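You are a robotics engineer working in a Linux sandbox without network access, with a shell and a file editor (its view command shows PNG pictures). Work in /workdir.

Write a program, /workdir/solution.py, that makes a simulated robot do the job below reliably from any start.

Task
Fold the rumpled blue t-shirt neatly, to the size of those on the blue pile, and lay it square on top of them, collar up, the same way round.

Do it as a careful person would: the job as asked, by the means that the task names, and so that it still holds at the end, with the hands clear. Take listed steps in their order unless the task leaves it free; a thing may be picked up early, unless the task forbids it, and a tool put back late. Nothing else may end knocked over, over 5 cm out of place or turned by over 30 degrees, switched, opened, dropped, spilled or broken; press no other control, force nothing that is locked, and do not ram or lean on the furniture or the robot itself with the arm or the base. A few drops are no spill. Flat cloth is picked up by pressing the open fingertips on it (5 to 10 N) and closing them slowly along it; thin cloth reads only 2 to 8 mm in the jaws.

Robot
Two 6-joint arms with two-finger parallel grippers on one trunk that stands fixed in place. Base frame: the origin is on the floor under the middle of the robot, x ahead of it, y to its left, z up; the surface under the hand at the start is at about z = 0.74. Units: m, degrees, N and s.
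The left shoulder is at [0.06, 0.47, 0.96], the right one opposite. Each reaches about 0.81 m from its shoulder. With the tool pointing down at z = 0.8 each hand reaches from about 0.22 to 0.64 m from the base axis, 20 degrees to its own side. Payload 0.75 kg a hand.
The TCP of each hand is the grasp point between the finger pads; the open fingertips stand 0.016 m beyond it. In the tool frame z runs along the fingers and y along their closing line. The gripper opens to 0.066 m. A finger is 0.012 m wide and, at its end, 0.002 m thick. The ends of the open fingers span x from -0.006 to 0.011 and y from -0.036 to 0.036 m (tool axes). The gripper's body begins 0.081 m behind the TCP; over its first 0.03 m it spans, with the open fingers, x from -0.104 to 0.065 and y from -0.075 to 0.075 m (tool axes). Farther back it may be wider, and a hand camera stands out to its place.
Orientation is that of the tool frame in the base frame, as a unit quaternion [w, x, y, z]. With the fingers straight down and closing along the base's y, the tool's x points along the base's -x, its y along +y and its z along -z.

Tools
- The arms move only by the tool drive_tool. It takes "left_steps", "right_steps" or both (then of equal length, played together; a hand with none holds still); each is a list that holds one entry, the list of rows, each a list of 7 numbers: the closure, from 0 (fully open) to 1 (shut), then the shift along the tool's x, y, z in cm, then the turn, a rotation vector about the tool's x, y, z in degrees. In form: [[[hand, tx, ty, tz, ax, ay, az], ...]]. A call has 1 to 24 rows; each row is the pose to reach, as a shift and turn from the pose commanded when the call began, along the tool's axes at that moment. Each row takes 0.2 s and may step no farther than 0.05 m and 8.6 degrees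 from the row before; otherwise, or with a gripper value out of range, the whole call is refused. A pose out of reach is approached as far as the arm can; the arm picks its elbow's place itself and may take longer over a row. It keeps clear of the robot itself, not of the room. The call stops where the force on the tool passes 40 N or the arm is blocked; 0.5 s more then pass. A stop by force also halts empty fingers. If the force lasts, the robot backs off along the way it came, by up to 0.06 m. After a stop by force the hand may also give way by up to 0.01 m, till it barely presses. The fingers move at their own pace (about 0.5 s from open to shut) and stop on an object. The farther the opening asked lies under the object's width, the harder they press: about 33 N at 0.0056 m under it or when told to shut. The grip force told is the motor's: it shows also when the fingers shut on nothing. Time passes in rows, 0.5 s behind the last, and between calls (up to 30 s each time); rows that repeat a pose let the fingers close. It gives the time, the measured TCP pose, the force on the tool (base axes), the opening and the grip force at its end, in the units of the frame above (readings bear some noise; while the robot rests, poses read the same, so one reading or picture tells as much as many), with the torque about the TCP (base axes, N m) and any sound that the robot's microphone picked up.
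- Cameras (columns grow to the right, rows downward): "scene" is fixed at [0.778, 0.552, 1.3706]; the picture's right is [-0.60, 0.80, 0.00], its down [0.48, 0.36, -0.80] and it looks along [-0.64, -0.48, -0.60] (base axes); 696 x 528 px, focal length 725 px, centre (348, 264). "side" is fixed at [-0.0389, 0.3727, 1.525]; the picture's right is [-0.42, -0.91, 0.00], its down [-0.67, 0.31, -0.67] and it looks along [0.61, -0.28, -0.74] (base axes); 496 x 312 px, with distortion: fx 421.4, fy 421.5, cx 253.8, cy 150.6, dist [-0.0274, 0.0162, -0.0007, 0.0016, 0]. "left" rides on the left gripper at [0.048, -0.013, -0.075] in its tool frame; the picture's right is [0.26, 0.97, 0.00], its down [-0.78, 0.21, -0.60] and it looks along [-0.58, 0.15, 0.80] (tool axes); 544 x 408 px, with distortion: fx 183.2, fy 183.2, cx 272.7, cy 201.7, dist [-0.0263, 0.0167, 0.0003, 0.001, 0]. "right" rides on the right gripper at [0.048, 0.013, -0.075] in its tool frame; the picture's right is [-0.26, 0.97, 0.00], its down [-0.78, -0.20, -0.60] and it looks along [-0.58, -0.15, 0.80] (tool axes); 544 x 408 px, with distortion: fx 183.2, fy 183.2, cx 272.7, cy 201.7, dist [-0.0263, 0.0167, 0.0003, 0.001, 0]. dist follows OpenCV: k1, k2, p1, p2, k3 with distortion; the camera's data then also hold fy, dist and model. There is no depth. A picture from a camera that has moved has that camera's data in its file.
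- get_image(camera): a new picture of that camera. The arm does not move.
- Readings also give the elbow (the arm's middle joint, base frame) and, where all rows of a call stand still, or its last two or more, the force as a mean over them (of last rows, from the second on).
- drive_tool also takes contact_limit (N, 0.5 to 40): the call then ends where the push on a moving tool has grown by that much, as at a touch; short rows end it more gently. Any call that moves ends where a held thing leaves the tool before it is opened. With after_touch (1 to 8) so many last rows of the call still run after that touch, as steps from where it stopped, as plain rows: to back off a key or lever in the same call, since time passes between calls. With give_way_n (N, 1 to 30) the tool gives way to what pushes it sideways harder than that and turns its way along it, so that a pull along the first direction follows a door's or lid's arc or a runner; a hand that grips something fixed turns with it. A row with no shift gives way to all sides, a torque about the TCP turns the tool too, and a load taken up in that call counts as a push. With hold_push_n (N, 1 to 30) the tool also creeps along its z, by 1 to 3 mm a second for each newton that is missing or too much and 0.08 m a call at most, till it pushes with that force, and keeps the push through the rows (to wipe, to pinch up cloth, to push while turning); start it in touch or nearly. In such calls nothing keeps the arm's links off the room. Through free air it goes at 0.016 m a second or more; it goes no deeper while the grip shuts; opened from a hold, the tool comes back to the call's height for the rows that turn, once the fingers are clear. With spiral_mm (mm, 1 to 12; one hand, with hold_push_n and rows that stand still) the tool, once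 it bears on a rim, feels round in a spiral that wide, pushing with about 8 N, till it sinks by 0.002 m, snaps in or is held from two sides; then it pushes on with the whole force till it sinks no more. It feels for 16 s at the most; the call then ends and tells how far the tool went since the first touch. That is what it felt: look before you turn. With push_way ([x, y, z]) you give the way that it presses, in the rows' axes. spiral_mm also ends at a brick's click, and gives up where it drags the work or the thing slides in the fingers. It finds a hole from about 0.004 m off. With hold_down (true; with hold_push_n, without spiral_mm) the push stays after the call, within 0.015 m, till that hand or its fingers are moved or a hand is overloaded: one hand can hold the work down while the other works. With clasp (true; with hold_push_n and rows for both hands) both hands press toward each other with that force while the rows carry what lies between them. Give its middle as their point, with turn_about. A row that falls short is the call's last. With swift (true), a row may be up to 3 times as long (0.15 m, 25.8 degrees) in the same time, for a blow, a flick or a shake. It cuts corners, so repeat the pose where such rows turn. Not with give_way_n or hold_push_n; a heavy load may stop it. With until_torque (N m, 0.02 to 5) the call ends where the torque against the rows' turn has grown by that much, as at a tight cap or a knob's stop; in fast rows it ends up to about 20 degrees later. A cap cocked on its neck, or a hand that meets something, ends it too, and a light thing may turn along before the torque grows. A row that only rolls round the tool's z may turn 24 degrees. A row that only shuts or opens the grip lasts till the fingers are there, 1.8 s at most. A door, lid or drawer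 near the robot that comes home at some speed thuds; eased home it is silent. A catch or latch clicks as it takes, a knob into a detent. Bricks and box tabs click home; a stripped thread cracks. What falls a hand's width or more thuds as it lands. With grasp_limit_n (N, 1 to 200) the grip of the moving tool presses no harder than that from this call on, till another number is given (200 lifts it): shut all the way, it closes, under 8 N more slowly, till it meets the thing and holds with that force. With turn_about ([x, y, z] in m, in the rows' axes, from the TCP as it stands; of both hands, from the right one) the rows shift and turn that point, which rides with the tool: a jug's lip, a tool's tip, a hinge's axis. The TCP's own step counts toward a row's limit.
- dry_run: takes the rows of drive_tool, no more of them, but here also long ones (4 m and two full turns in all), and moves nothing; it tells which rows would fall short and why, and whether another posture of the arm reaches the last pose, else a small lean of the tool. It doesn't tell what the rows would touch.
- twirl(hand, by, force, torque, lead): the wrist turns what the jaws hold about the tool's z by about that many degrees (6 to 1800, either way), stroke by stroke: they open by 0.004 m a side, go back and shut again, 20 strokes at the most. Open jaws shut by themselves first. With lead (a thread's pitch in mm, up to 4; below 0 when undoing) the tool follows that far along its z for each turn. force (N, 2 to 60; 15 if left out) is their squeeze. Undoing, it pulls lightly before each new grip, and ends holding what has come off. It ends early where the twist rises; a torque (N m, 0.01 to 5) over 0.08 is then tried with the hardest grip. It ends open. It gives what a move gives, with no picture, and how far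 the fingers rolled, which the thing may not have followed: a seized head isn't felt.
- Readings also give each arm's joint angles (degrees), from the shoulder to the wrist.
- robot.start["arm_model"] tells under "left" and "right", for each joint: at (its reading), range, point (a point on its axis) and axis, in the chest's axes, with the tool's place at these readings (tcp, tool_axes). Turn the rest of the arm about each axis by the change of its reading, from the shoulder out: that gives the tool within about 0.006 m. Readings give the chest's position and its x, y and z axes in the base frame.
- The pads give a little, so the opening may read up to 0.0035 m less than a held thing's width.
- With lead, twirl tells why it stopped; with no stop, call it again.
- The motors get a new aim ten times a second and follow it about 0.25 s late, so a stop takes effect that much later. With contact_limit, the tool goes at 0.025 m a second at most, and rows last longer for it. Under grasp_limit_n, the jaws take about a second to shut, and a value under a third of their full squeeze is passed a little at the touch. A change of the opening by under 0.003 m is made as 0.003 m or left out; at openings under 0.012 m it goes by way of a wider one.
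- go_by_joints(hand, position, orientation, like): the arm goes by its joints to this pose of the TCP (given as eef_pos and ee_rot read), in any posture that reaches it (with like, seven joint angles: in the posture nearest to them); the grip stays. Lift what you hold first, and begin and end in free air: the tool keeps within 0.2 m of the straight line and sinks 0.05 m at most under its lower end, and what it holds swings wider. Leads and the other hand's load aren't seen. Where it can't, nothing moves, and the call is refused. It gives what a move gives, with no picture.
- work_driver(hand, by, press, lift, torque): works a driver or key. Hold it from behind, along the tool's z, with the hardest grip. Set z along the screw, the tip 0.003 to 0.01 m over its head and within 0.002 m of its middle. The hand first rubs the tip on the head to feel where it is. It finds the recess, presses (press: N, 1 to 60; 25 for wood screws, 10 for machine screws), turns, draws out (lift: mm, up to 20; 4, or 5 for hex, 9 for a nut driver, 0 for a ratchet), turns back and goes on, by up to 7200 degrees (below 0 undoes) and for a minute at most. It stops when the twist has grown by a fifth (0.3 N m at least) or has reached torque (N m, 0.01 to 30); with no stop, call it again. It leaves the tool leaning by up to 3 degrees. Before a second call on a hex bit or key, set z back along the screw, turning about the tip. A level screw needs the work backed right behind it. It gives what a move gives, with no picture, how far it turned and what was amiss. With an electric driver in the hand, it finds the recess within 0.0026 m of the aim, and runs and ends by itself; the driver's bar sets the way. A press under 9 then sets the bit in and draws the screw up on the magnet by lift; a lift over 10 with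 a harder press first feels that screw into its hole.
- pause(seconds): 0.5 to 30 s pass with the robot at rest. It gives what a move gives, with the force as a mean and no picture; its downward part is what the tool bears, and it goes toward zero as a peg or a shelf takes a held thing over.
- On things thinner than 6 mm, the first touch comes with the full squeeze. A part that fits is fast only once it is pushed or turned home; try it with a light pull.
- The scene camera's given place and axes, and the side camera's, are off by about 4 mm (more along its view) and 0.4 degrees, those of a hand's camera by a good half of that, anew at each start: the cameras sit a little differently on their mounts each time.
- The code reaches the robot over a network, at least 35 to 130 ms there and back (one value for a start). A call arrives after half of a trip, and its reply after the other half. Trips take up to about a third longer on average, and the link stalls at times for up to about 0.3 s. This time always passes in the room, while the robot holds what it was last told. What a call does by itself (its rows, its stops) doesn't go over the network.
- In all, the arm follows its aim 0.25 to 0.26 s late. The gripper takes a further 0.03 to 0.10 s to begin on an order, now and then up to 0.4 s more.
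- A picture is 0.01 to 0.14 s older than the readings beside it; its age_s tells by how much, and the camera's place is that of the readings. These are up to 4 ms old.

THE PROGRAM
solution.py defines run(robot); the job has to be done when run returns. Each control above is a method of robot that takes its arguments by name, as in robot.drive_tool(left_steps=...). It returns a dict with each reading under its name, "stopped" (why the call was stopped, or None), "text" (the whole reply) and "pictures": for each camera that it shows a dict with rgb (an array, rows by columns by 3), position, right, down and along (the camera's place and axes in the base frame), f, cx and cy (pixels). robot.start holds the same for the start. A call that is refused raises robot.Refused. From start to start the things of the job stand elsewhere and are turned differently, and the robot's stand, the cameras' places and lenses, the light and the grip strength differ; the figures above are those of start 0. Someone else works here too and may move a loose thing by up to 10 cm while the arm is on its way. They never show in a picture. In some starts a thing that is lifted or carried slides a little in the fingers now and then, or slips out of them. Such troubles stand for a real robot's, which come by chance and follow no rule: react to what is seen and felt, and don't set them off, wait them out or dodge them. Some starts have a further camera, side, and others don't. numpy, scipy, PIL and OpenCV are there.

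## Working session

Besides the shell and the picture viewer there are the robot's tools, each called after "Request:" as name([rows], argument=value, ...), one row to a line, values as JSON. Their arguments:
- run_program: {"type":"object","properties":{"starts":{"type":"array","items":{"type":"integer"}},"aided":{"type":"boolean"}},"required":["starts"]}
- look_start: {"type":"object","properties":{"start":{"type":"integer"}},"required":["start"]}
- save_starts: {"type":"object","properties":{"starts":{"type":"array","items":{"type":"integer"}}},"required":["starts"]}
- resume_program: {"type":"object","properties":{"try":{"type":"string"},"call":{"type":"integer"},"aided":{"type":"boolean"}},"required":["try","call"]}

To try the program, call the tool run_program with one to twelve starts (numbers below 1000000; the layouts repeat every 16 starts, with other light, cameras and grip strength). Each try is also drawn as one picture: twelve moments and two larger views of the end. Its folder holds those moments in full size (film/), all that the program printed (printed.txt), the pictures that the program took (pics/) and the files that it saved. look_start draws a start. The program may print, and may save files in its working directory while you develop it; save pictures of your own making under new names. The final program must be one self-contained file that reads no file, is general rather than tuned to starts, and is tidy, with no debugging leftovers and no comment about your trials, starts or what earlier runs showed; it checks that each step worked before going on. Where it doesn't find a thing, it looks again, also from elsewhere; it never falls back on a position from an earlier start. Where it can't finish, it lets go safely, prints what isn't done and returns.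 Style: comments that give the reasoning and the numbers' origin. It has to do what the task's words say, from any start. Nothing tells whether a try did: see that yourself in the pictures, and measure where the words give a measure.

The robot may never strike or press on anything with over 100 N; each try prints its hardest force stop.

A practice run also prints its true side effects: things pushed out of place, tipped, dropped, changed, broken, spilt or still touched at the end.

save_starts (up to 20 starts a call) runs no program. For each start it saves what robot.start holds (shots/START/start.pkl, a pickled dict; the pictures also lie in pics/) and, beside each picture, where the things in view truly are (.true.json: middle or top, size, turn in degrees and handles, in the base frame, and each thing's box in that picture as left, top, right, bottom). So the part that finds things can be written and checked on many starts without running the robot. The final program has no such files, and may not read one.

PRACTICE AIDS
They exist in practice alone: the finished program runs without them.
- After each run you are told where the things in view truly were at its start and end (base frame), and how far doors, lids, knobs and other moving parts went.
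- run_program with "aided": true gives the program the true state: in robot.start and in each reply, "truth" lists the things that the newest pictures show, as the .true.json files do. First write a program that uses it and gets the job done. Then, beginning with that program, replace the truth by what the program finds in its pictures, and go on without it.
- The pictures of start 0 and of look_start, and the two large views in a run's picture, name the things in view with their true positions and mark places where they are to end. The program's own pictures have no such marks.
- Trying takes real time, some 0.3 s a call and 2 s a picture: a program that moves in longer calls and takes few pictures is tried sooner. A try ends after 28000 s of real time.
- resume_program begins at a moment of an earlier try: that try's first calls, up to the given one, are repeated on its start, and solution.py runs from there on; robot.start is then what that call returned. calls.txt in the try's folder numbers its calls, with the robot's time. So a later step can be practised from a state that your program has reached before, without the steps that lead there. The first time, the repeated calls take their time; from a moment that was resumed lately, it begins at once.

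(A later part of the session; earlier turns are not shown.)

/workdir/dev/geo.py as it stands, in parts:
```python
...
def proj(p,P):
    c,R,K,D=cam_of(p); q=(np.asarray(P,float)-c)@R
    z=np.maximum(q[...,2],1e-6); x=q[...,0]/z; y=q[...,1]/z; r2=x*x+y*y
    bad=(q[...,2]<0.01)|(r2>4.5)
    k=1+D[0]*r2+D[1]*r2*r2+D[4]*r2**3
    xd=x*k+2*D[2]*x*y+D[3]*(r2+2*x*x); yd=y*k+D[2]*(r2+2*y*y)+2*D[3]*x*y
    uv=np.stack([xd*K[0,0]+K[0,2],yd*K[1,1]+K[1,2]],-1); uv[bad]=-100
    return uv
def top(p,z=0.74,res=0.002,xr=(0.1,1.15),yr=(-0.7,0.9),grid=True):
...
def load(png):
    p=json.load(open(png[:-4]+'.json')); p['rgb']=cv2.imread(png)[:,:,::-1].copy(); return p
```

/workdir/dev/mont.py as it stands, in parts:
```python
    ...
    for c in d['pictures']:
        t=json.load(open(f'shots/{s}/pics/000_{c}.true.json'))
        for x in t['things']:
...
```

```bash
cd /workdir/runs/002_start0; ls -R | head -100; cat calls.txt; head -c 9000 printed.txt
```

```text
.:
calls.txt
film
film.png
log.pkl
pics
printed.txt
solution.py

./film:
00_0s.png
01_6s.png
02_6s.png
03_11s.png
04_17s.png
05_17s.png
06_17s.png
07_17s.png
08_20s.png
09_22s.png
10_22s.png
11_22s.png

./pics:
000_left.json
000_left.png
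000_right.json
000_right.png
000_scene.json
000_scene.png
000_side.json
000_side.png
002_left.json
002_left.png
003_right.json
003_right.png
004_side.json
004_side.png
006_left.json
006_left.png
007_right.json
007_right.png
010_left.json
010_left.png
013_left.json
013_left.png
017_left.json
017_left.png
020_left.json
020_left.png
021_side.json
021_side.png
022_scene.json
022_scene.png
024_left.json
024_left.png
025_side.json
025_side.png
026_scene.json
026_scene.png
027_right.json
027_right.png
029_left.json
029_left.png
030_side.json
030_side.png
031_scene.json
031_scene.png
032_right.json
032_right.png
1 2.1 s drive_tool
2 2.2 s get_image
3 2.3 s get_image
4 2.4 s get_image
5 3.5 s drive_tool
6 3.6 s get_image
7 3.7 s get_image
8 6.3 s drive_tool
9 6.4 s get_image
10 7.4 s drive_tool
11 9.7 s drive_tool
12 9.8 s get_image
13 11.4 s drive_tool
14 15.5 s drive_tool
15 15.6 s get_image
16 16.8 s drive_tool
17 16.9 s get_image
18 17.0 s get_image
19 17.0 s get_image
20 19.8 s drive_tool
21 19.9 s get_image
22 20.0 s get_image
23 20.1 s get_image
24 20.2 s get_image
25 22.0 s drive_tool
26 22.1 s get_image
27 22.2 s get_image
28 22.3 s get_image
29 22.4 s get_image
dict_keys(['stopped', 'text', 't', 'left_eef_pos', 'left_ee_rot', 'left_contact_force', 'left_torque', 'left_gripper_width', 'left_grasp_force', 'left_joint angles', 'left_elbow', 'right_eef_pos', 'right_ee_rot', 'right_contact_force', 'right_torque', 'right_gripper_width', 'right_grasp_force', 'right_joint angles', 'right_elbow', 'chest position', 'chest axes', 'truth', 'pictures', 'arm_model'])
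[1 move t=2.1 real=2] stop=None
    l [0.357 0.352 1.25 ] off [-3.  2.  0.] [-0.2 -0.5 -0. ] F[-6.5, 4.0, -10.9] w0.066 g0.0
    r [ 0.359 -0.195  1.247] off [-1.  5. -3.] [ 1.4 -0.4  0.5] F[-8.5, -9.9, -17.8] w0.066 g0.1
t: 2.1
left_eef_pos: [0.3569, 0.3517, 1.2501]
left_ee_rot: [0.135, 0.0, 0.991, -0.002]
left_contact_force: [-6.5, 4.0, -10.9]
left_torque: [-0.14, -0.2, -0.08]
left_gripper_width: 0.066
left_grasp_force: 0.0
left_joint angles: [25.7, -5.8, 0.0, 59.3, -6.9, 112.3, 22.2]
left_elbow: [0.086, 0.4569, 1.2642]
right_eef_pos: [0.359, -0.1954, 1.2473]
right_ee_rot: [0.134, -0.003, 0.991, 0.013]
right_contact_force: [-8.5, -9.9, -17.8]
right_torque: [1.17, -1.42, 0.28]
right_gripper_width: 0.066
right_grasp_force: 0.1
right_joint angles: [47.6, 20.2, 0.0, 22.9, -12.5, 124.6, 39.1]
right_elbow: [0.1679, -0.3519, 1.2211]
right hand out of reach, approached as far as the arm can: row 7 (row 7: joint 5 at its end (1 is at the shoulder); short by 0.01 m and 0.0 degrees)
left joints allow a turn about the tool's z of: [190.0, -150.0]
right joints allow a turn about the tool's z of: [130.0, -210.0]
chest position: [0.0001, -0.0001, 0.9599]
chest axes: [[1.0, 0.0, 0.0], [0.0, 1.0, 0.0], [0.0, 0.0, 1.0]]
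dict_keys(['stopped', 'text', 't', 'left_eef_pos', 'left_ee_rot', 'left_contact_force', 'left_torque', 'left_gripper_width', 'left_grasp_force', 'left_joint angles', 'left_elbow', 'right_eef_pos', 'right_ee_rot', 'right_contact_force', 'right_torque', 'right_gripper_width', 'right_grasp_force', 'right_joint angles', 'right_elbow', 'right hand out of reach, approached as far as the arm can', "left joints allow a turn about the tool's z of", "right joints allow a turn about the tool's z of", 'chest position', 'chest axes', 'truth', 'pictures']) dict_keys([])
   pic 2 left 
   pic 3 right 
   pic 4 side [{'name': 'blue t-shirt', 'centre': [0.421, 0.17, 0.758], 'corners': [[0.5, 0.479, 0.742], [0.275, 0.451, 0.751], [0.306, -0.042, 0.767], [0.504, -0.07, 0.756]], 'top_z': 0.802, 'own_corners': [[0.475, 0.498, 0.742], [0.5, 0.479, 0.742], [0.412, -0.069, 0.741], [0.47, -0.061, 0.761]], 'lies_open': 0.31, 'neck': [0.34, 0.13, 0.741]}]
[5 move t=3.5 real=6] stop=None
    l [0.444 0.349 1.207] off [-6. -1.  7.] [-0.4 -0.3 -0.1] F[-0.2, 0.2, 4.7] w0.0 g22.0
    r [ 0.449 -0.191  1.183] off [ -1.   9. -17.] [-0.2  2.2  0.2] F[10.9, 11.3, 11.3] w0.0 g25.9
   pic 6 left 
   pic 7 right [{'name': 'blue t-shirt', 'centre': [0.421, 0.17, 0.758], 'corners': [[0.5, 0.479, 0.742], [0.275, 0.451, 0.751], [0.306, -0.042, 0.767], [0.504, -0.07, 0.756]], 'top_z': 0.802, 'own_corners': [[0.475, 0.498, 0.742], [0.5, 0.479, 0.742], [0.412, -0.069, 0.741], [0.47, -0.061, 0.761]], 'lies_open': 0.31, 'neck': [0.34, 0.13, 0.741]}]
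[8 move t=6.3 real=11] stop=None
    l [0.485 0.462 0.863] off [-5. -3.  3.] [-0.1  0.1 -0.1] F[-8.5, 0.4, 0.6] w0.066 g0.1
    r [ 0.35  -0.342  1.089] off [ -0.   8. -11.] [ 0.5  0.8 -0.1] F[8.6, 4.3, 3.8] w0.066 g0.1
   pic 9 left [{'name': 'blue t-shirt', 'centre': [0.421, 0.17, 0.758], 'corners': [[0.5, 0.479, 0.742], [0.275, 0.451, 0.751], [0.306, -0.042, 0.767], [0.504, -0.07, 0.756]], 'top_z': 0.802, 'own_corners': [[0.475, 0.498, 0.742], [0.5, 0.479, 0.742], [0.412, -0.069, 0.741], [0.47, -0.061, 0.761]], 'lies_open': 0.31, 'neck': [0.34, 0.13, 0.741]}]
[10 move t=7.4 real=14] stop=None
    l [0.492 0.463 0.788] off [ 2. -2.  8.] [-0.2 -0.6 -0.1] F[1.9, -0.8, 3.3] w0.066 g0.1
    r [ 0.349 -0.343  1.088] off [ -1.   7. -12.] [ 0.5  1.  -0.2] F[8.5, 3.9, 3.2] w0.066 g0.0
[11 move t=9.7 real=24] stop=stopped in row 9 (left hand): the force on the tool changed by as much as was asked; the commanded pose now lies on the row's line, as far along as the tool got
    l [0.491 0.463 0.759] off [ 1. -2. 14.] [-0.3 -0.3 -0.1] F[-1.0, 0.6, 1.9] w0.0659 g0.1
    r [ 0.348 -0.343  1.088] off [ -2.   7. -13.] [ 0.6  1.1 -0.2] F[0.2, -0.2, -0.3] w0.066 g0.1
t: 9.7
left_eef_pos: [0.4913, 0.4629, 0.7592]
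left_ee_rot: [0.003, 0.001, 1.0, -0.003]
left_contact_force: [-1.0, 0.6, 1.9]
left_torque: [-0.13, -0.23, -0.02]
left_gripper_width: 0.0659
left_grasp_force: 0.1
left_joint angles: [0.8, 34.7, 0.0, 100.7, 0.4, 44.3, 0.3]
left_elbow: [0.28, 0.4671, 1.173]
right_eef_pos: [0.3484, -0.3431, 1.0875]
right_ee_rot: [-0.01, 0.002, 1.0, 0.005]
right_contact_force: [0.2, -0.2, -0.3]
right_torque: [-0.08, -0.02, -0.03]
right_gripper_width: 0.066
right_grasp_force: 0.1
right_joint angles: [23.1, -7.7, 0.0, 93.5, 1.0, 95.0, 23.3]
right_elbow: [0.077, -0.463, 1.
t: 9.7
left_eef_pos: [0.4913, 0.4629, 0.7592]
left_ee_rot: [0.003, 0.001, 1.0, -0.003]
left_contact_force: [-1.0, 0.6, 1.9]
left_torque: [-0.13, -0.23, -0.02]
left_gripper_width: 0.0659
left_grasp_force: 0.1
left_joint angles: [0.8, 34.7, 0.0, 100.7, 0.4, 44.3, 0.3]
left_elbow: [0.28, 0.4671, 1.173]
right_eef_pos: [0.3484, -0.3431, 1.0875]
right_ee_rot: [-0.01, 0.002, 1.0, 0.005]
right_contact_force: [0.2, -0.2, -0.3]
right_torque: [-0.08, -0.02, -0.03]
right_gripper_width: 0.066
right_grasp_force: 0.1
right_joint angles: [23.1, -7.7, 0.0, 93.5, 1.0, 95.0, 23.3]
right_elbow: [0.077, -0.463, 1.2649]
left joints allow a turn about the tool's z of: [170.0, -170.0]
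chest position: [0.0001, -0.0002, 0.9599]
chest axes: [[1.0, 0.0, 0.0], [0.0, 1.0, 0.0001], [0.0, -0.0001, 1.0]]
stopped in row 9 (left hand): the force on the tool changed by as much as was asked; the commanded pose now lies on the row's line, as far along as the tool got
   pic 12 left [{'name': 'blue t-shirt', 'centre': [0.421, 0.17, 0.758], 'corners': [[0.5, 0.479, 0.742], [0.275, 0.451, 0.751], [0.306, -0.042, 0.767], [0.504, -0.07, 0.756]], 'top_z': 0.802, 'own_corners': [[0.475, 0.498, 0.742], [0.5, 0.479, 0.742], [0.412, -0.069, 0.741], [0.47, -0.061, 0.761]], 'lies_open': 0.31, 'neck': [0.34, 0.13, 0.741]}]
[13 move t=11.4 real=39] stop=None
    l [0.493 0.463 0.759] off [ 2.  0. -0.] [-0.1 -0.3 -0.3] F[-6.0, -0.2, 13.8] w0.066 g0.1
    r [ 0.348 -0.343  1.088] off [ -2.   7. -13.] [ 0.7  1.1 -0.2] F[-0.1, 0.1, 0.4] w0.066 g0.0
t: 11.4
left_eef_pos: [0.4929, 0.463, 0.7589]
left_ee_rot: [0.006, 0.004, 1.0, -0.004]
left_contact_force: [-6.0, -0.2, 13.8]
left_mean force: [-2.54, -0.27, 7.65]
left_torque: [-0.33, 0.43, -0.17]
left_gripper_width: 0.066
left_grasp_force: 0.1
left_joint angles: [0.7, 34.8, 0.0, 100.7, 0.5, 43.8, -0.2]
left_elbow: [0.2801, 0.4672, 1.1719]
right_eef_pos: [0.3485, -0.3431, 1.0875]
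right_ee_rot: [-0.01, 0.002, 1.0, 0.006]
right_contact_force: [-0.1, 0.1, 0.4]
right_mean force: [-0.53, 0.15, -0.38]
right_torque: [-0.04, 0.01, -0.02]
right_gripper_width: 0.066
right_grasp_force: 0.0
right_joint a
[14 move t=15.5 real=89] stop=None
    l [0.494 0.461 0.759] off [ 2. -2.  0.] [-0.1 -0.2  0.2] F[-0.6, -2.8, 10.4] w0.0032 g32.8
    r [ 0.348 -0.343  1.088] off [ -2.   7. -12.] [ 0.7  1.1 -0.2] F[0.1, 0.6, 0.0] w0.066 g0.0
t: 15.5
left_eef_pos: [0.4944, 0.4607, 0.7591]
left_ee_rot: [0.008, 0.002, 1.0, -0.005]
left_contact_force: [-0.6, -2.8, 10.4]
left_mean force: [-4.75, -2.49, 9.99]
left_torque: [-0.04, 0.31, -0.1]
left_gripper_width: 0.0032
left_grasp_force: 32.8
left_joint angles: [1.0, 34.9, 0.0, 100.4, 0.6, 43.8, 0.4]
left_elbow: [0.28, 0.4661, 1.1721]
right_eef_pos: [0.3485, -0.3432, 1.0876]
right_ee_rot: [-0.01, 0.002, 1.0, 0.006]
right_contact_force: [0.1, 0.6, 0.0]
right_mean force: [-0.42, 0.37, -0.19]
right_torque: [-0.03, -0.02, 0.0]
right_gripper_width: 0.066
right_grasp_force: 0.0
right_joint angl
   pic 15 left [{'name': 'blue t-shirt', 'centre': [0.423, 0.179, 0.759], 'corners': [[0.475, 0.513, 0.742], [0.279, 0.458, 0.75], [0.316, -0.044, 0.773], [0.511, -0.06, 0.76]], 'top_z': 0.802, 'own_corners': [[0.475, 0.513, 0.742], [0.494, 0.461, 0.743], [0.424, -0.062, 0.741], [0.477, -0.051, 0.763]], 'lies_open': 0.31, 'neck': [0.34, 0.13, 0.741]}]
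[16 move t=16.8 real=104] stop=None
    l [0.481 0.466 0.827] off [ -9.   1. -23.] [0.1 2.7 0.1] F[0.0, -0.8, -5.9] w0.0032 g33.3
    r [ 0.349 -0.343  1.088] off [ -1.   7. -12.] [ 0.7  1.1 -0.2] F[-0.1, 0.6, -0.7] w0.066 g0.1
   pic 17 left 
   pic 18 side 
   pic 19 scene [{'name': 'blue t-shirt', 'centre': [0.422, 0.18, 0.761], 'corners': [[0.475, 0.514, 0.742], [0.278, 0.454, 0.745], [0.318, -0.044, 0.772], [0.511, -0.06, 0.759]], 'top_z': 0.83, 'own_corners': [[0.475, 0.514, 0.742], [0.48, 0.467, 0.812], [0.426, -0.063, 0.743], [0.477, -0.051, 0.763]], 'lies_open': 0.31, 'neck': [0.34, 0.13, 0.741]}]
[20 move t=19.8 real=136] stop=None
    l [0.492 0.301 1.19 ] off [  2.   1. -10.] [0.7 1.  0.1] F[-9.8, 6.1, -10.3] w0.0032 g32.5
    r [ 0.349 -0.343  1.088] of
```

View /workdir/runs/002_start0/film.png

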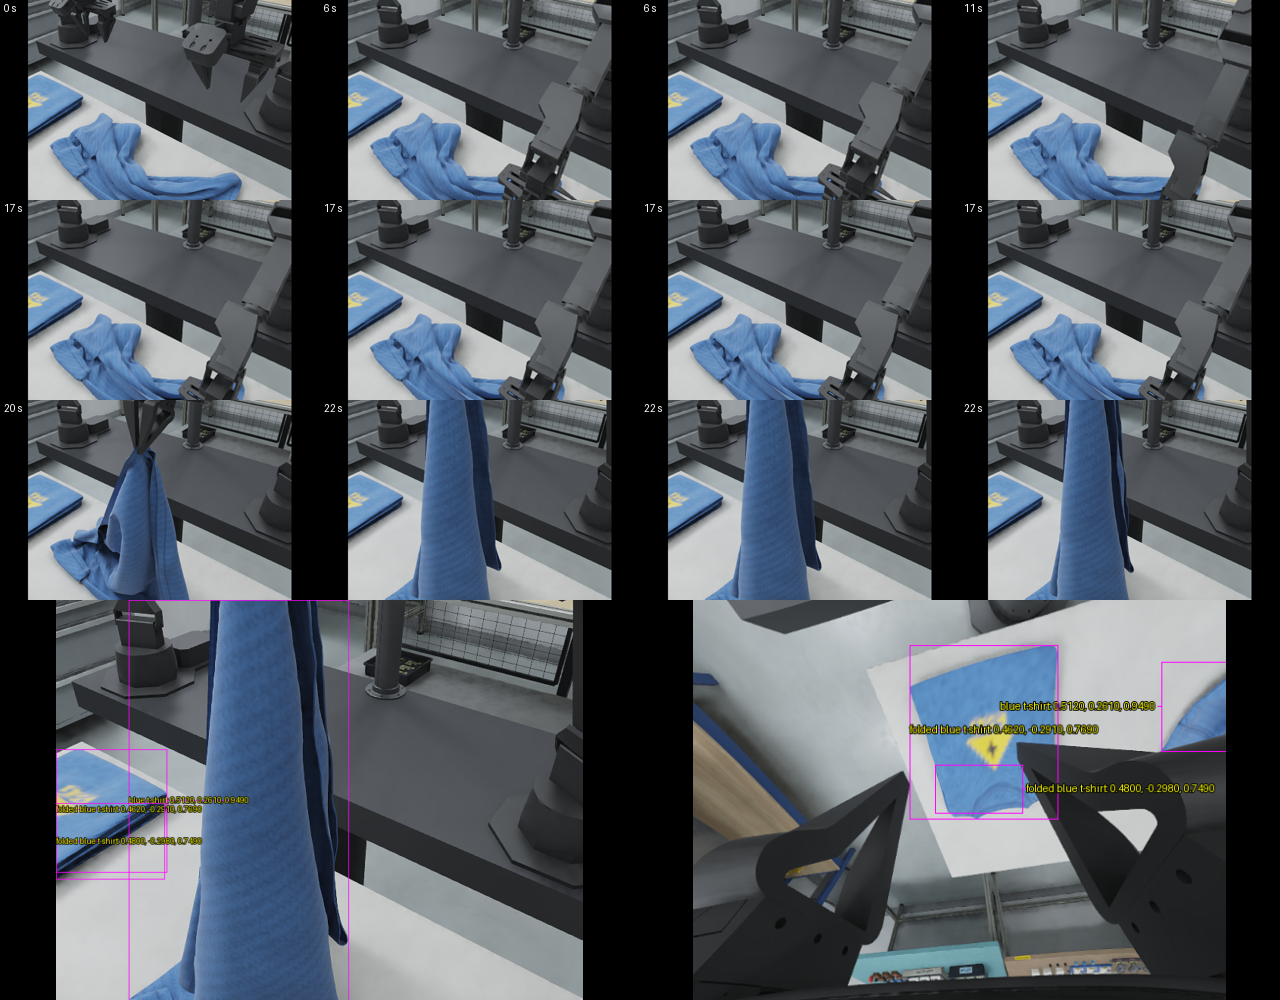

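```bash
cd /workdir; cat > dev/sheet.py <<'E'
import sys,glob,cv2,numpy as np,os
# sheet.py dir cols width names...
d=sys.argv[1]; cols=int(sys.argv[2]); w=int(sys.argv[3]); h=w*3//4
fs=[]
for n in sys.argv[4:] or ['']:
    fs+=sorted(glob.glob(f'{d}/*{n}*.png'))
ims=[]
for f in fs:
    im=cv2.imread(f); s=min(w/im.shape[1],h/im.shape[0]); im=cv2.resize(im,None,fx=s,fy=s,interpolation=cv2.INTER_AREA if s<1 else cv2.INTER_CUBIC)
    o=np.zeros((h,w,3),np.uint8); o[:im.shape[0],:im.shape[1]]=im[:h,:w]; cv2.putText(o,os.path.basename(f)[:-4],(3,14),0,0.5,(0,0,255),1); ims.append(o)
while len(ims)%cols: ims.append(np.zeros((h,w,3),np.uint8))
cv2.imwrite('/workdir/dev/v.png',np.vstack([np.hstack(ims[i:i+cols]) for i in range(0,len(ims),cols)]))
E
python3 dev/sheet.py runs/002_start0/pics 4 480 002 003 006 007 010 013 017 020 024 025 030 032
```

```text
(no output)
```

View /workdir/dev/v.png

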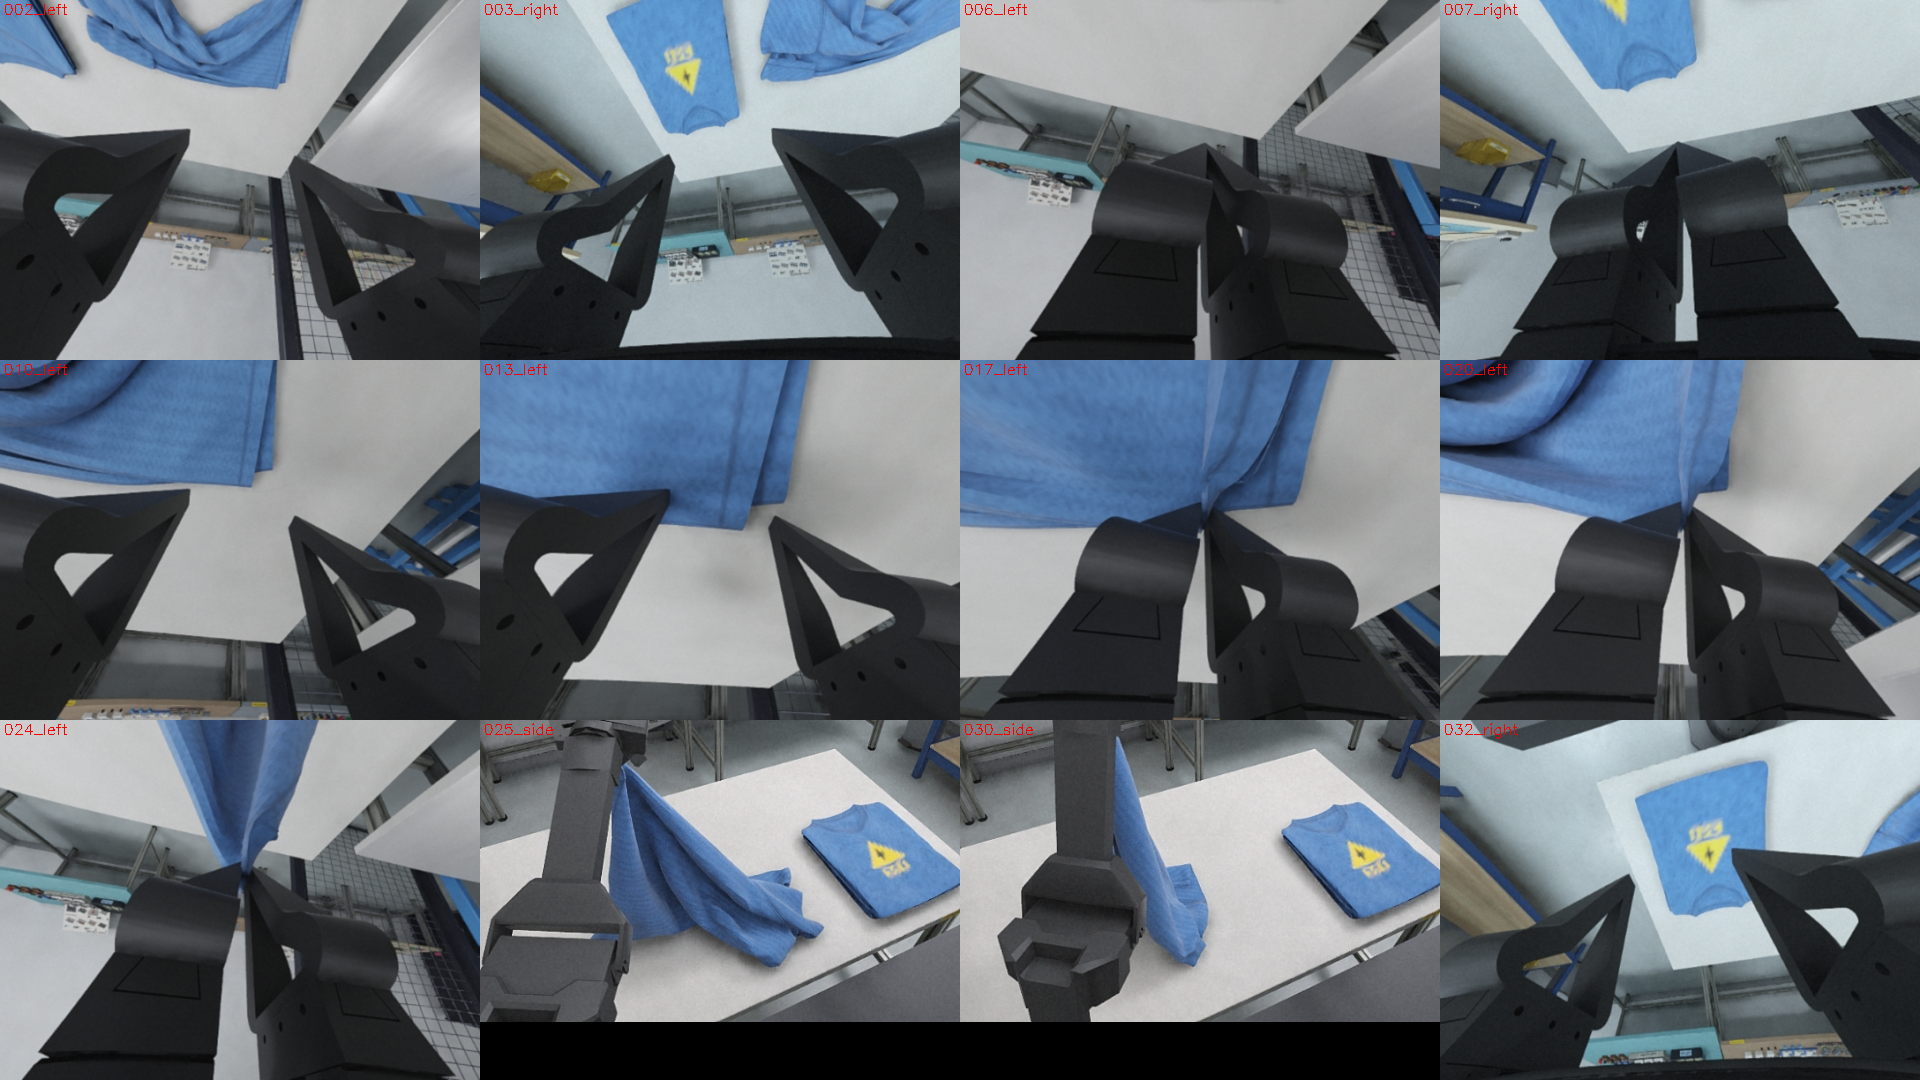

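```bash
cd /workdir; python3 - <<'E'
import sys; sys.path.insert(0,'/workdir/dev')
from geo import *
ims=[top(load(f'/workdir/runs/002_start0/pics/{n}.png'),res=0.0025) for n in ['000_left','000_right','002_left','003_right','006_left','004_side']]
ims+=[top(pickle.load(open(f'/workdir/shots/{s}/start.pkl','rb'))['pictures'][c],res=0.0025) for s,c in [(3,'left'),(3,'right'),(8,'left')]]
cv2.imwrite('/workdir/dev/v.png',np.vstack([np.hstack(ims[i:i+3]) for i in (0,3,6)])[:,:,::-1])
E
```

```text
(no output)
```

View /workdir/dev/v.png

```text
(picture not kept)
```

```bash
cd /workdir; ls; ls dev runs
```

```text
dev
pics
runs
shots
solution.py
start0
dev:
e1.py
geo.py
lib0.py
m0.png
m1.png
m2.png
m3.png
mont.py
sheet.py
v.png

runs:
002_start0
```

```bash
cd /workdir; python3 - <<'E'
import sys; sys.path.insert(0,'/workdir/dev')
from geo import *
out=[]
for s,c in [(7,'scene'),(0,'scene'),(8,'scene'),(13,'scene')]:
    p=pickle.load(open(f'/workdir/shots/{s}/start.pkl','rb'))['pictures'][c]
    t=json.load(open(f'shots/{s}/pics/000_{c}.true.json'))['things'][0]
    ctr=proj(p,np.array([np.mean([t['own_corners'][2],t['own_corners'][3],t['neck'],t['neck']],0)]))[0]
    M=np.array([[2.8,0,480-2.8*ctr[0]],[0,2.8,380-2.8*ctr[1]]])
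    im=cv2.warpAffine(p['rgb'],M,(960,760),flags=cv2.INTER_CUBIC)
    im=np.clip((im.astype(float)-50)*1.4,0,255).astype(np.uint8)
    for i,q in enumerate(proj(p,np.array(t['own_corners']+[t['neck']]))):
        u=M@[q[0],q[1],1]; cv2.circle(im,(int(u[0]),int(u[1])),5,(255,0,0),2); cv2.putText(im,str(i),(int(u[0])+6,int(u[1])),0,0.7,(255,0,0),2)
    out.append(im)
cv2.imwrite('/workdir/dev/v.png',np.vstack([np.hstack(out[:2]),np.hstack(out[2:])])[:,:,::-1])
E
```

```text
(no output)
```

View /workdir/dev/v.png

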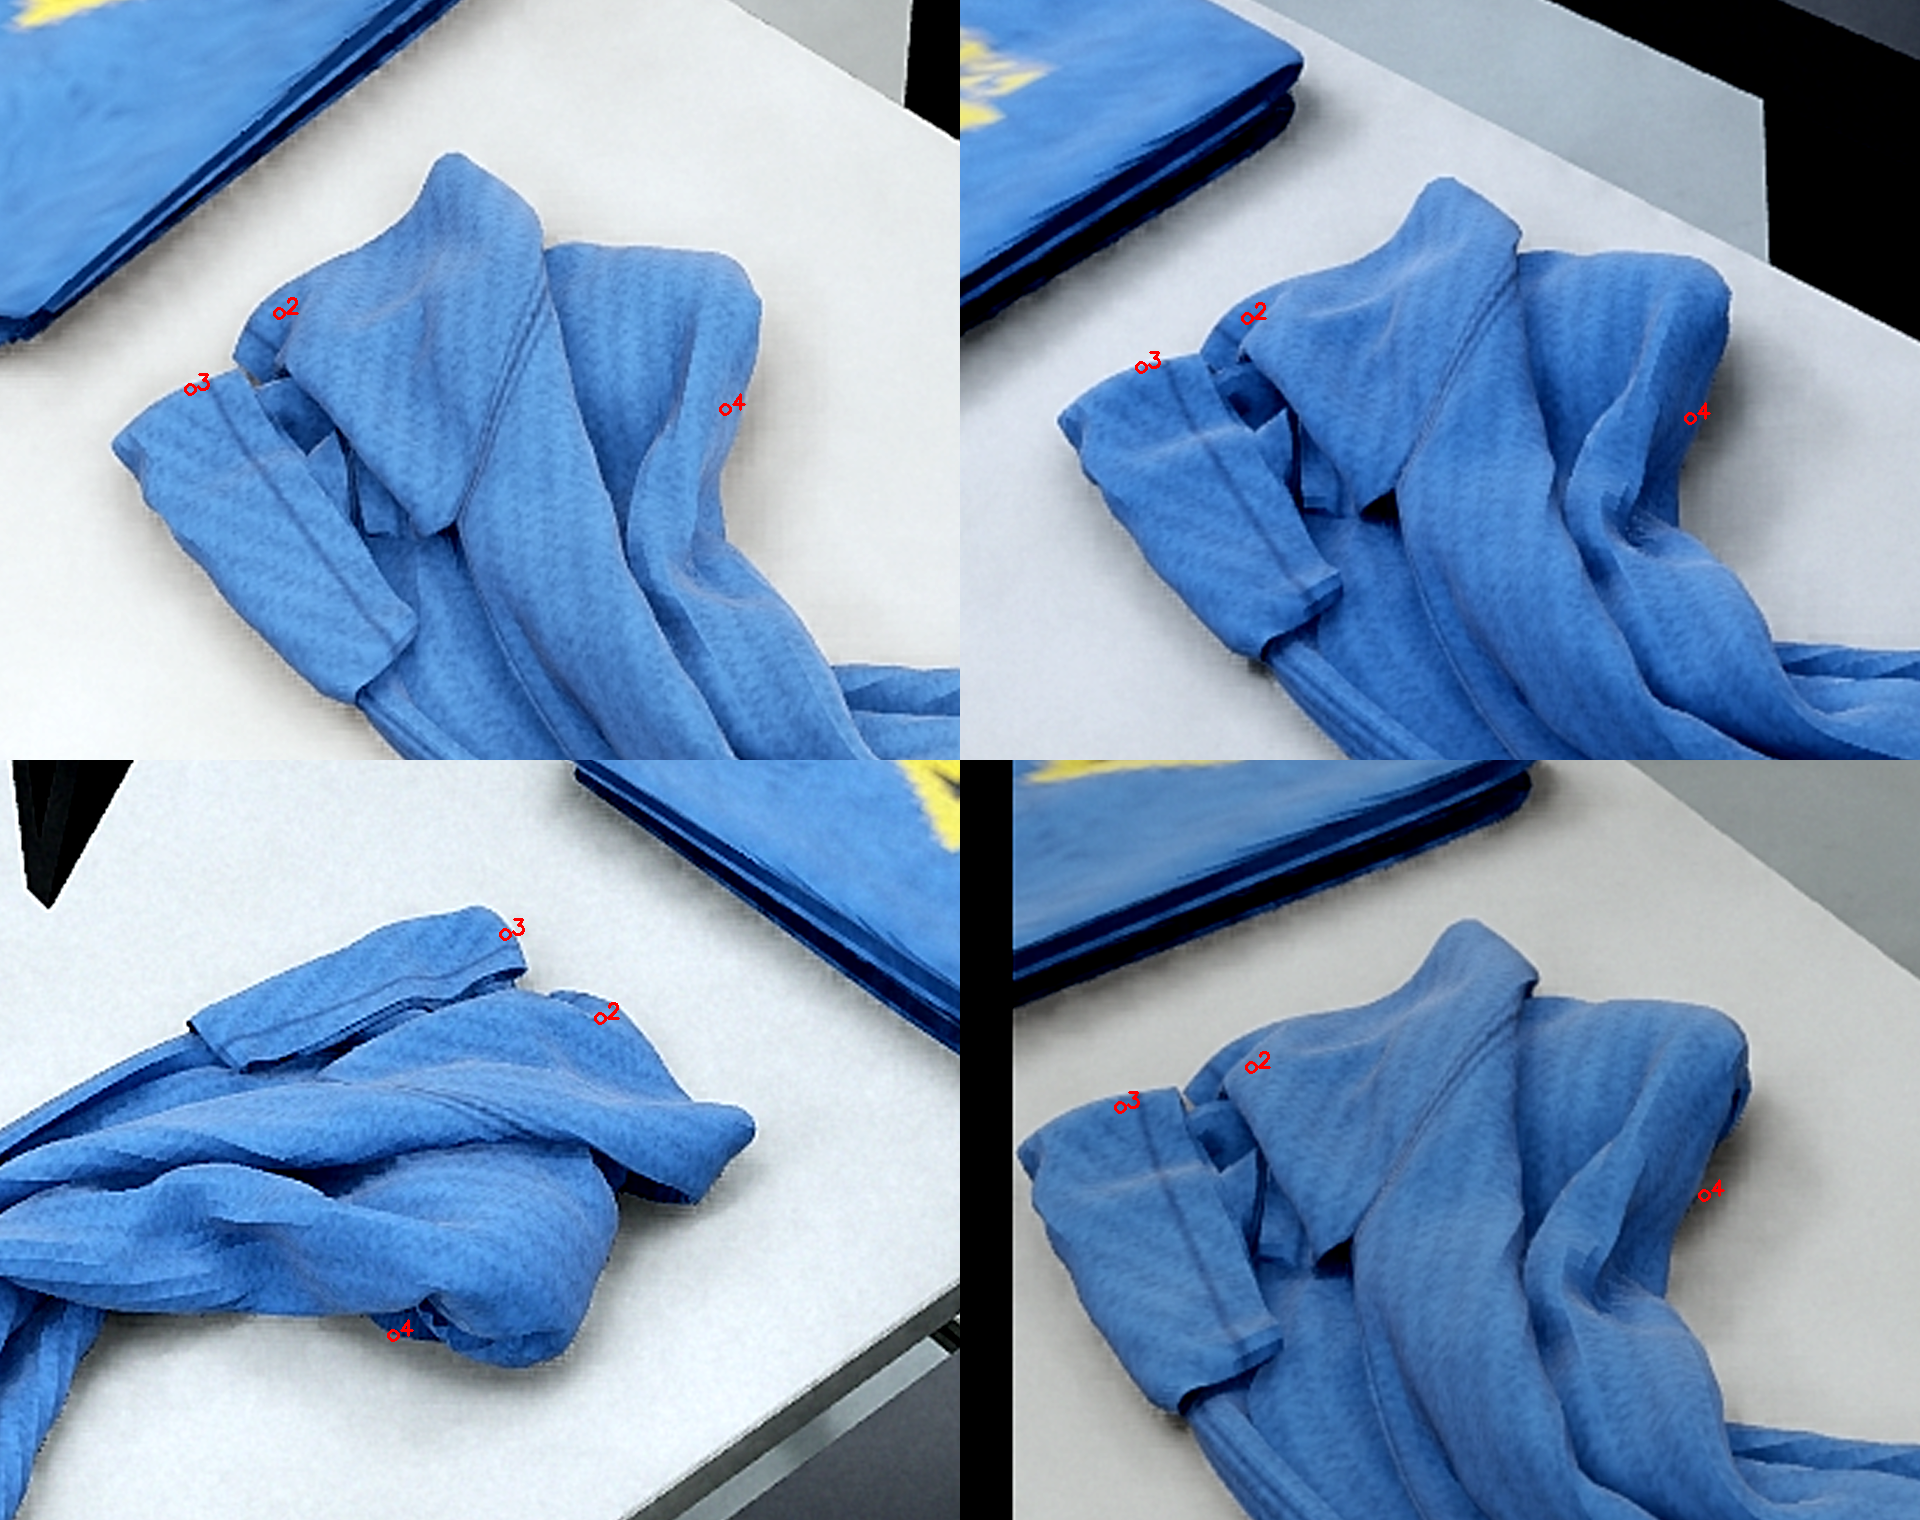

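```bash
cd /workdir; cat > dev/lib1.py <<'E'
import numpy as np, cv2, time, json, pickle
from scipy.spatial.transform import Rotation as Rot
SH={'left':np.array([0.06,0.47,0.96]),'right':np.array([0.06,-0.47,0.96])}
DOWN=np.array([[-1,0,0],[0,1,0],[0,0,-1.]])
ZT=0.74
def q2R(q): return Rot.from_quat([q[1],q[2],q[3],q[0]]).as_matrix()
def R2q(R):
    q=Rot.from_matrix(R).as_quat(); return [float(q[3]),float(q[0]),float(q[1]),float(q[2])]
def rv(v): return Rot.from_rotvec(np.radians(v)).as_matrix()
def logR(R): return np.degrees(Rot.from_matrix(R).as_rotvec())
def ori(yaw=0,lean=0,toward=None):
    t=np.radians(yaw if toward is None else toward)
    return rv(lean*np.array([np.sin(t),-np.cos(t),0]))@rv([0,0,yaw])@DOWN
def azim(h,p): return float(np.degrees(np.arctan2(p[1]-SH[h][1],p[0]-SH[h][0])))
def slack(h,tip,R):
    """>0 reachable; in degrees-ish"""
    d=np.array(tip)-0.216*R[:,2]-SH[h]; r=np.hypot(d[0],d[1]); D=np.linalg.norm(d)
    if D>0.6: return (0.6-D)*500
    a=np.arccos((0.306**2+D*D-0.09)/(2*0.306*D)); up=np.arctan2(r,d[2])-a
    e=0.306*np.array([np.sin(up)*d[0]/r,np.sin(up)*d[1]/r,np.cos(up)]); f=(d-e)/0.3
    pitch=np.degrees(np.arccos(np.clip(f@R[:,2],-1,1)))
    return min((0.6-D)*500,81.3-np.degrees(up),126-pitch)
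def auto(h,tip,yaw,flat=False,lo=0,need=6):
    best=None; az=azim(h,tip)
    tw=az if not flat else (yaw if np.cos(np.radians(az-yaw))>0 else yaw+180)
    for l in np.arange(lo,48 if flat else 110,1.):
        R=ori(yaw,l,tw); s=slack(h,tip,R)
        if s>=need: return R
        if best is None or s>best[0]: best=(s,R)
    if best[0]<0: print('   !! reach',h,np.round(tip,3),round(best[0],1))
    return best[1]
class Bot:
    def __init__(s,robot):
        s.r=robot; s.last=robot.start; s.log=[]; s.grip={h:(0. if s.last[h+'_gripper_width']>0.06 else 1. if s.last[h+'_grasp_force']>10 else 1-s.last[h+'_gripper_width']/0.066) for h in SH}
        s.cmd={h:s.pose(h) for h in SH}; s.t0=time.time(); s.n=0; s.yaw={h:0. for h in SH}; s.truth=None; s.see(s.last)
    def see(s,rep):
        for t in rep.get('truth',[]):
            if t['name']=='blue t-shirt': s.truth=t
    def pose(s,h):
        R=q2R(s.last[h+'_ee_rot']); return np.array(s.last[h+'_eef_pos'],float)+0.016*R[:,2],R
    def note(s,name,rep,v=True):
        s.n+=1
        if 'left_eef_pos' in rep: s.last=rep
        s.log.append((s.n,name,{k:v for k,v in rep.items() if k!='pictures'},{h:(s.cmd[h][0].copy(),s.cmd[h][1].copy()) for h in SH}))
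        pickle.dump(s.log,open('log.pkl','wb'))
        if v:
            o=f"[{s.n} {name} t={rep.get('t')} real={time.time()-s.t0:.0f}] {(rep.get('stopped') or '')[:70]}"
            for h in SH:
                p,R=s.pose(h)
                o+=f"\n    {h[0]} {p.round(3)} off {((p-s.cmd[h][0])*1000).round(0)} F{np.round(s.last[h+'_contact_force'])} w{s.last[h+'_gripper_width']} "+' '.join(v[:80] for k,v in rep.items() if k.startswith(h+' hand'))
            print(o)
        return rep
    def joints(s,h,p,R,**k):
        rep=s.r.go_by_joints(hand=h,position=[float(x) for x in np.array(p)-0.016*R[:,2]],orientation=R2q(R),**k); s.cmd[h]=(np.array(p,float),R)
        return s.note('joints',rep)
    def rows(s,paths,name='rows',**k):
        n=max(len(v) for v in paths.values())
        for i in range(0,n,24):
            a={}
            for h,v in paths.items():
                p0,R0=s.cmd[h]; seg=v[i:i+24]
                a[h+'_steps']=[[[float(np.clip(g,0,1)),*map(float,R0.T@(np.array(p)-0.016*R[:,2]-p0+0.016*R0[:,2])*100),*map(float,logR(R0.T@R))] for p,R,g in seg]]
                s.cmd[h]=(np.array(seg[-1][0],float),seg[-1][1]); s.grip[h]=seg[-1][2]
            rep=s.note(name,s.r.drive_tool(**a,**k))
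            if rep['stopped']:
                for h in paths: s.cmd[h]=s.pose(h)
                break
        return rep
    def plan(s,tg,step=0.04,turn=8,n=1,cur=None):
        """tg: hand -> list of (tip,R or yaw,grip); None keeps"""
        tg={h:(v if isinstance(v,list) else [v]) for h,v in tg.items()}
        cur=cur or {h:(*s.cmd[h],s.grip[h]) for h in tg}; paths={h:[] for h in tg}
        for i in range(len(next(iter(tg.values())))):
            nx={}
            for h in tg:
                w=tg[h][i]; p=cur[h][0] if w[0] is None else np.array(w[0],float)
                R=cur[h][1] if len(w)<2 or w[1] is None else auto(h,p,w[1]) if np.isscalar(w[1]) else w[1]
                nx[h]=(p,R,w[2] if len(w)>2 else cur[h][2])
            st=step[i] if isinstance(step,list) else step; nn=n[i] if isinstance(n,list) else n
            m=max([nn]+[int(np.ceil(max(np.linalg.norm(nx[h][0]-cur[h][0])/st,np.linalg.norm(logR(cur[h][1].T@nx[h][1]))/turn))) for h in tg])
            for h in tg:
                d=logR(cur[h][1].T@nx[h][1])
                for j in range(1,m+1):
                    u=j/m; paths[h].append((cur[h][0]+(nx[h][0]-cur[h][0])*u,cur[h][1]@rv(d*u),cur[h][2]+(nx[h][2]-cur[h][2])*u))
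            cur=nx
        return paths
    def move(s,step=0.045,turn=8,name='move',n=1,kw={},**tg):
        return s.rows(s.plan(tg,step,turn,n),name,**kw)
    def pic(s,*cams):
        out=[]
        for c in cams:
            try: rep=s.r.get_image(camera=c)
            except s.r.Refused: continue
            s.note('pic '+c,rep,False); out.append(rep['pictures'][c]); s.see(rep)
        t=s.truth
        if t: print('   pic',s.n,cams,t['own_corners'],t['neck'],t['lies_open'],t['top_z'],{k:v for k,v in t.items() if k not in('name','centre','corners','top_z','own_corners','lies_open','neck','box')})
        return out
    def pinch(s,open_=0.,press=0.018,nclose=4,z=ZT,hover=0.06,**tg):
        """tg: hand=(xy,yaw)"""
        R={h:auto(h,[*v[0][:2],z-press],v[1],True,need=3) for h,v in tg.items()}
        P={h:np.array([*v[0][:2],z]) for h,v in tg.items()}
        s.move(name='over',step=[0.045,0.03],**{h:[(P[h]+[0,0,hover+0.03],R[h],open_),(P[h]+[0,0,hover-0.03],R[h],open_)] for h in tg})
        e={h:np.clip(s.pose(h)[0]-s.cmd[h][0],-0.02,0.02) for h in tg}
        s.move(name='down',step=0.02,**{h:[(P[h]-e[h]-[0,0,press-0.01],R[h],open_)] for h in tg})
        s.move(name='shut',n=nclose,**{h:(None,None,1) for h in tg})
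    def look(s):
        s.move(left=([0.36,0.3,1.15],ori(0,0),0),right=([0.33,-0.15,1.15],ori(0,0),0),name='look')
        return s.pic('left','right','side','scene')
def frame0(t):
    a,b=np.array([0.5,0.479]),np.array([0.412,-0.069]); A,B=np.array(t['own_corners'][1][:2]),np.array(t['own_corners'][2][:2])
    ang=np.arctan2(*(B-A)[::-1])-np.arctan2(*(b-a)[::-1]); M=np.array([[np.cos(ang),-np.sin(ang)],[np.sin(ang),np.cos(ang)]])
    return (lambda p:A+M@(np.array(p)-a)),np.degrees(ang)
LAY={(0.421,0.17):0,(0.511,0.127):1,(0.435,0.129):2,(0.518,0.148):3,(0.484,0.123):4,(0.469,0.175):5,(0.425,0.115):6,(0.508,0.148):7,(0.431,0.142):8,(0.49,0.09):9,(0.526,0.106):10,(0.498,0.093):11,(0.527,0.095):12,(0.513,0.12):13,(0.515,0.119):14,(0.491,0.186):15}
def layout(t): return LAY[min(LAY,key=lambda k:np.hypot(k[0]-t['centre'][0],k[1]-t['centre'][1]))]
E
cat > dev/e2.py <<'E'
def run(robot):
    b=Bot(robot); T,ang=frame0(b.truth); L=layout(b.truth); print('layout',L,ang)
    try: print(robot.dry_run(left_steps=[[[0,0,0,1,0,0,0]]])['text'])
    except Exception as e: print(e)
    b.pinch(left=(T([0.49,0.465]),ang),right=(T([0.322,-0.03]),ang+10))
    b.pic('left','right')
    pl,pr=b.pose('left')[0],b.pose('right')[0]
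    span={2:0.62,3:0.66,7:0.64,4:0.64}[L]; yl,yr=0.27+span/2,0.27-span/2
    b.move(left=[(pl+[0,0,0.1],0),([0.42,yl,1.05],0),([0.42,yl,1.35],0)],right=[(pr+[0,0,0.1],0),([0.42,yr,1.05],0),([0.42,yr,1.35],0)])
    b.pic('side','scene')
    if L==3:
        W=[(0.6,1.3),(0.55,1.15),(0.27,0.85),(0.27,0.77)]
    elif L==4:
        W=[(0.2,1.35),(0.2,1.2),(0.55,0.85),(0.6,0.77)]
    else:
        W=[(0.22,1.35),(0.25,1.25),(0.55,0.85),(0.62,0.77)]
    b.move(left=[([x,yl,z],0) for x,z in W[:2]],right=[([x,yr,z],0) for x,z in W[:2]])
    b.pic('side','scene')
    b.move(left=[([x,yl,z],0) for x,z in W[2:]],right=[([x,yr,z],0) for x,z in W[2:]])
    b.pic('side')
    b.move(n=2,**{h:[(None,None,0.3),(b.cmd[h][0]+[0,0,0.08],None,0.3)] for h in SH})
    b.look()
E
cat dev/lib1.py dev/e2.py > solution.py
```

```text
(no output)
```

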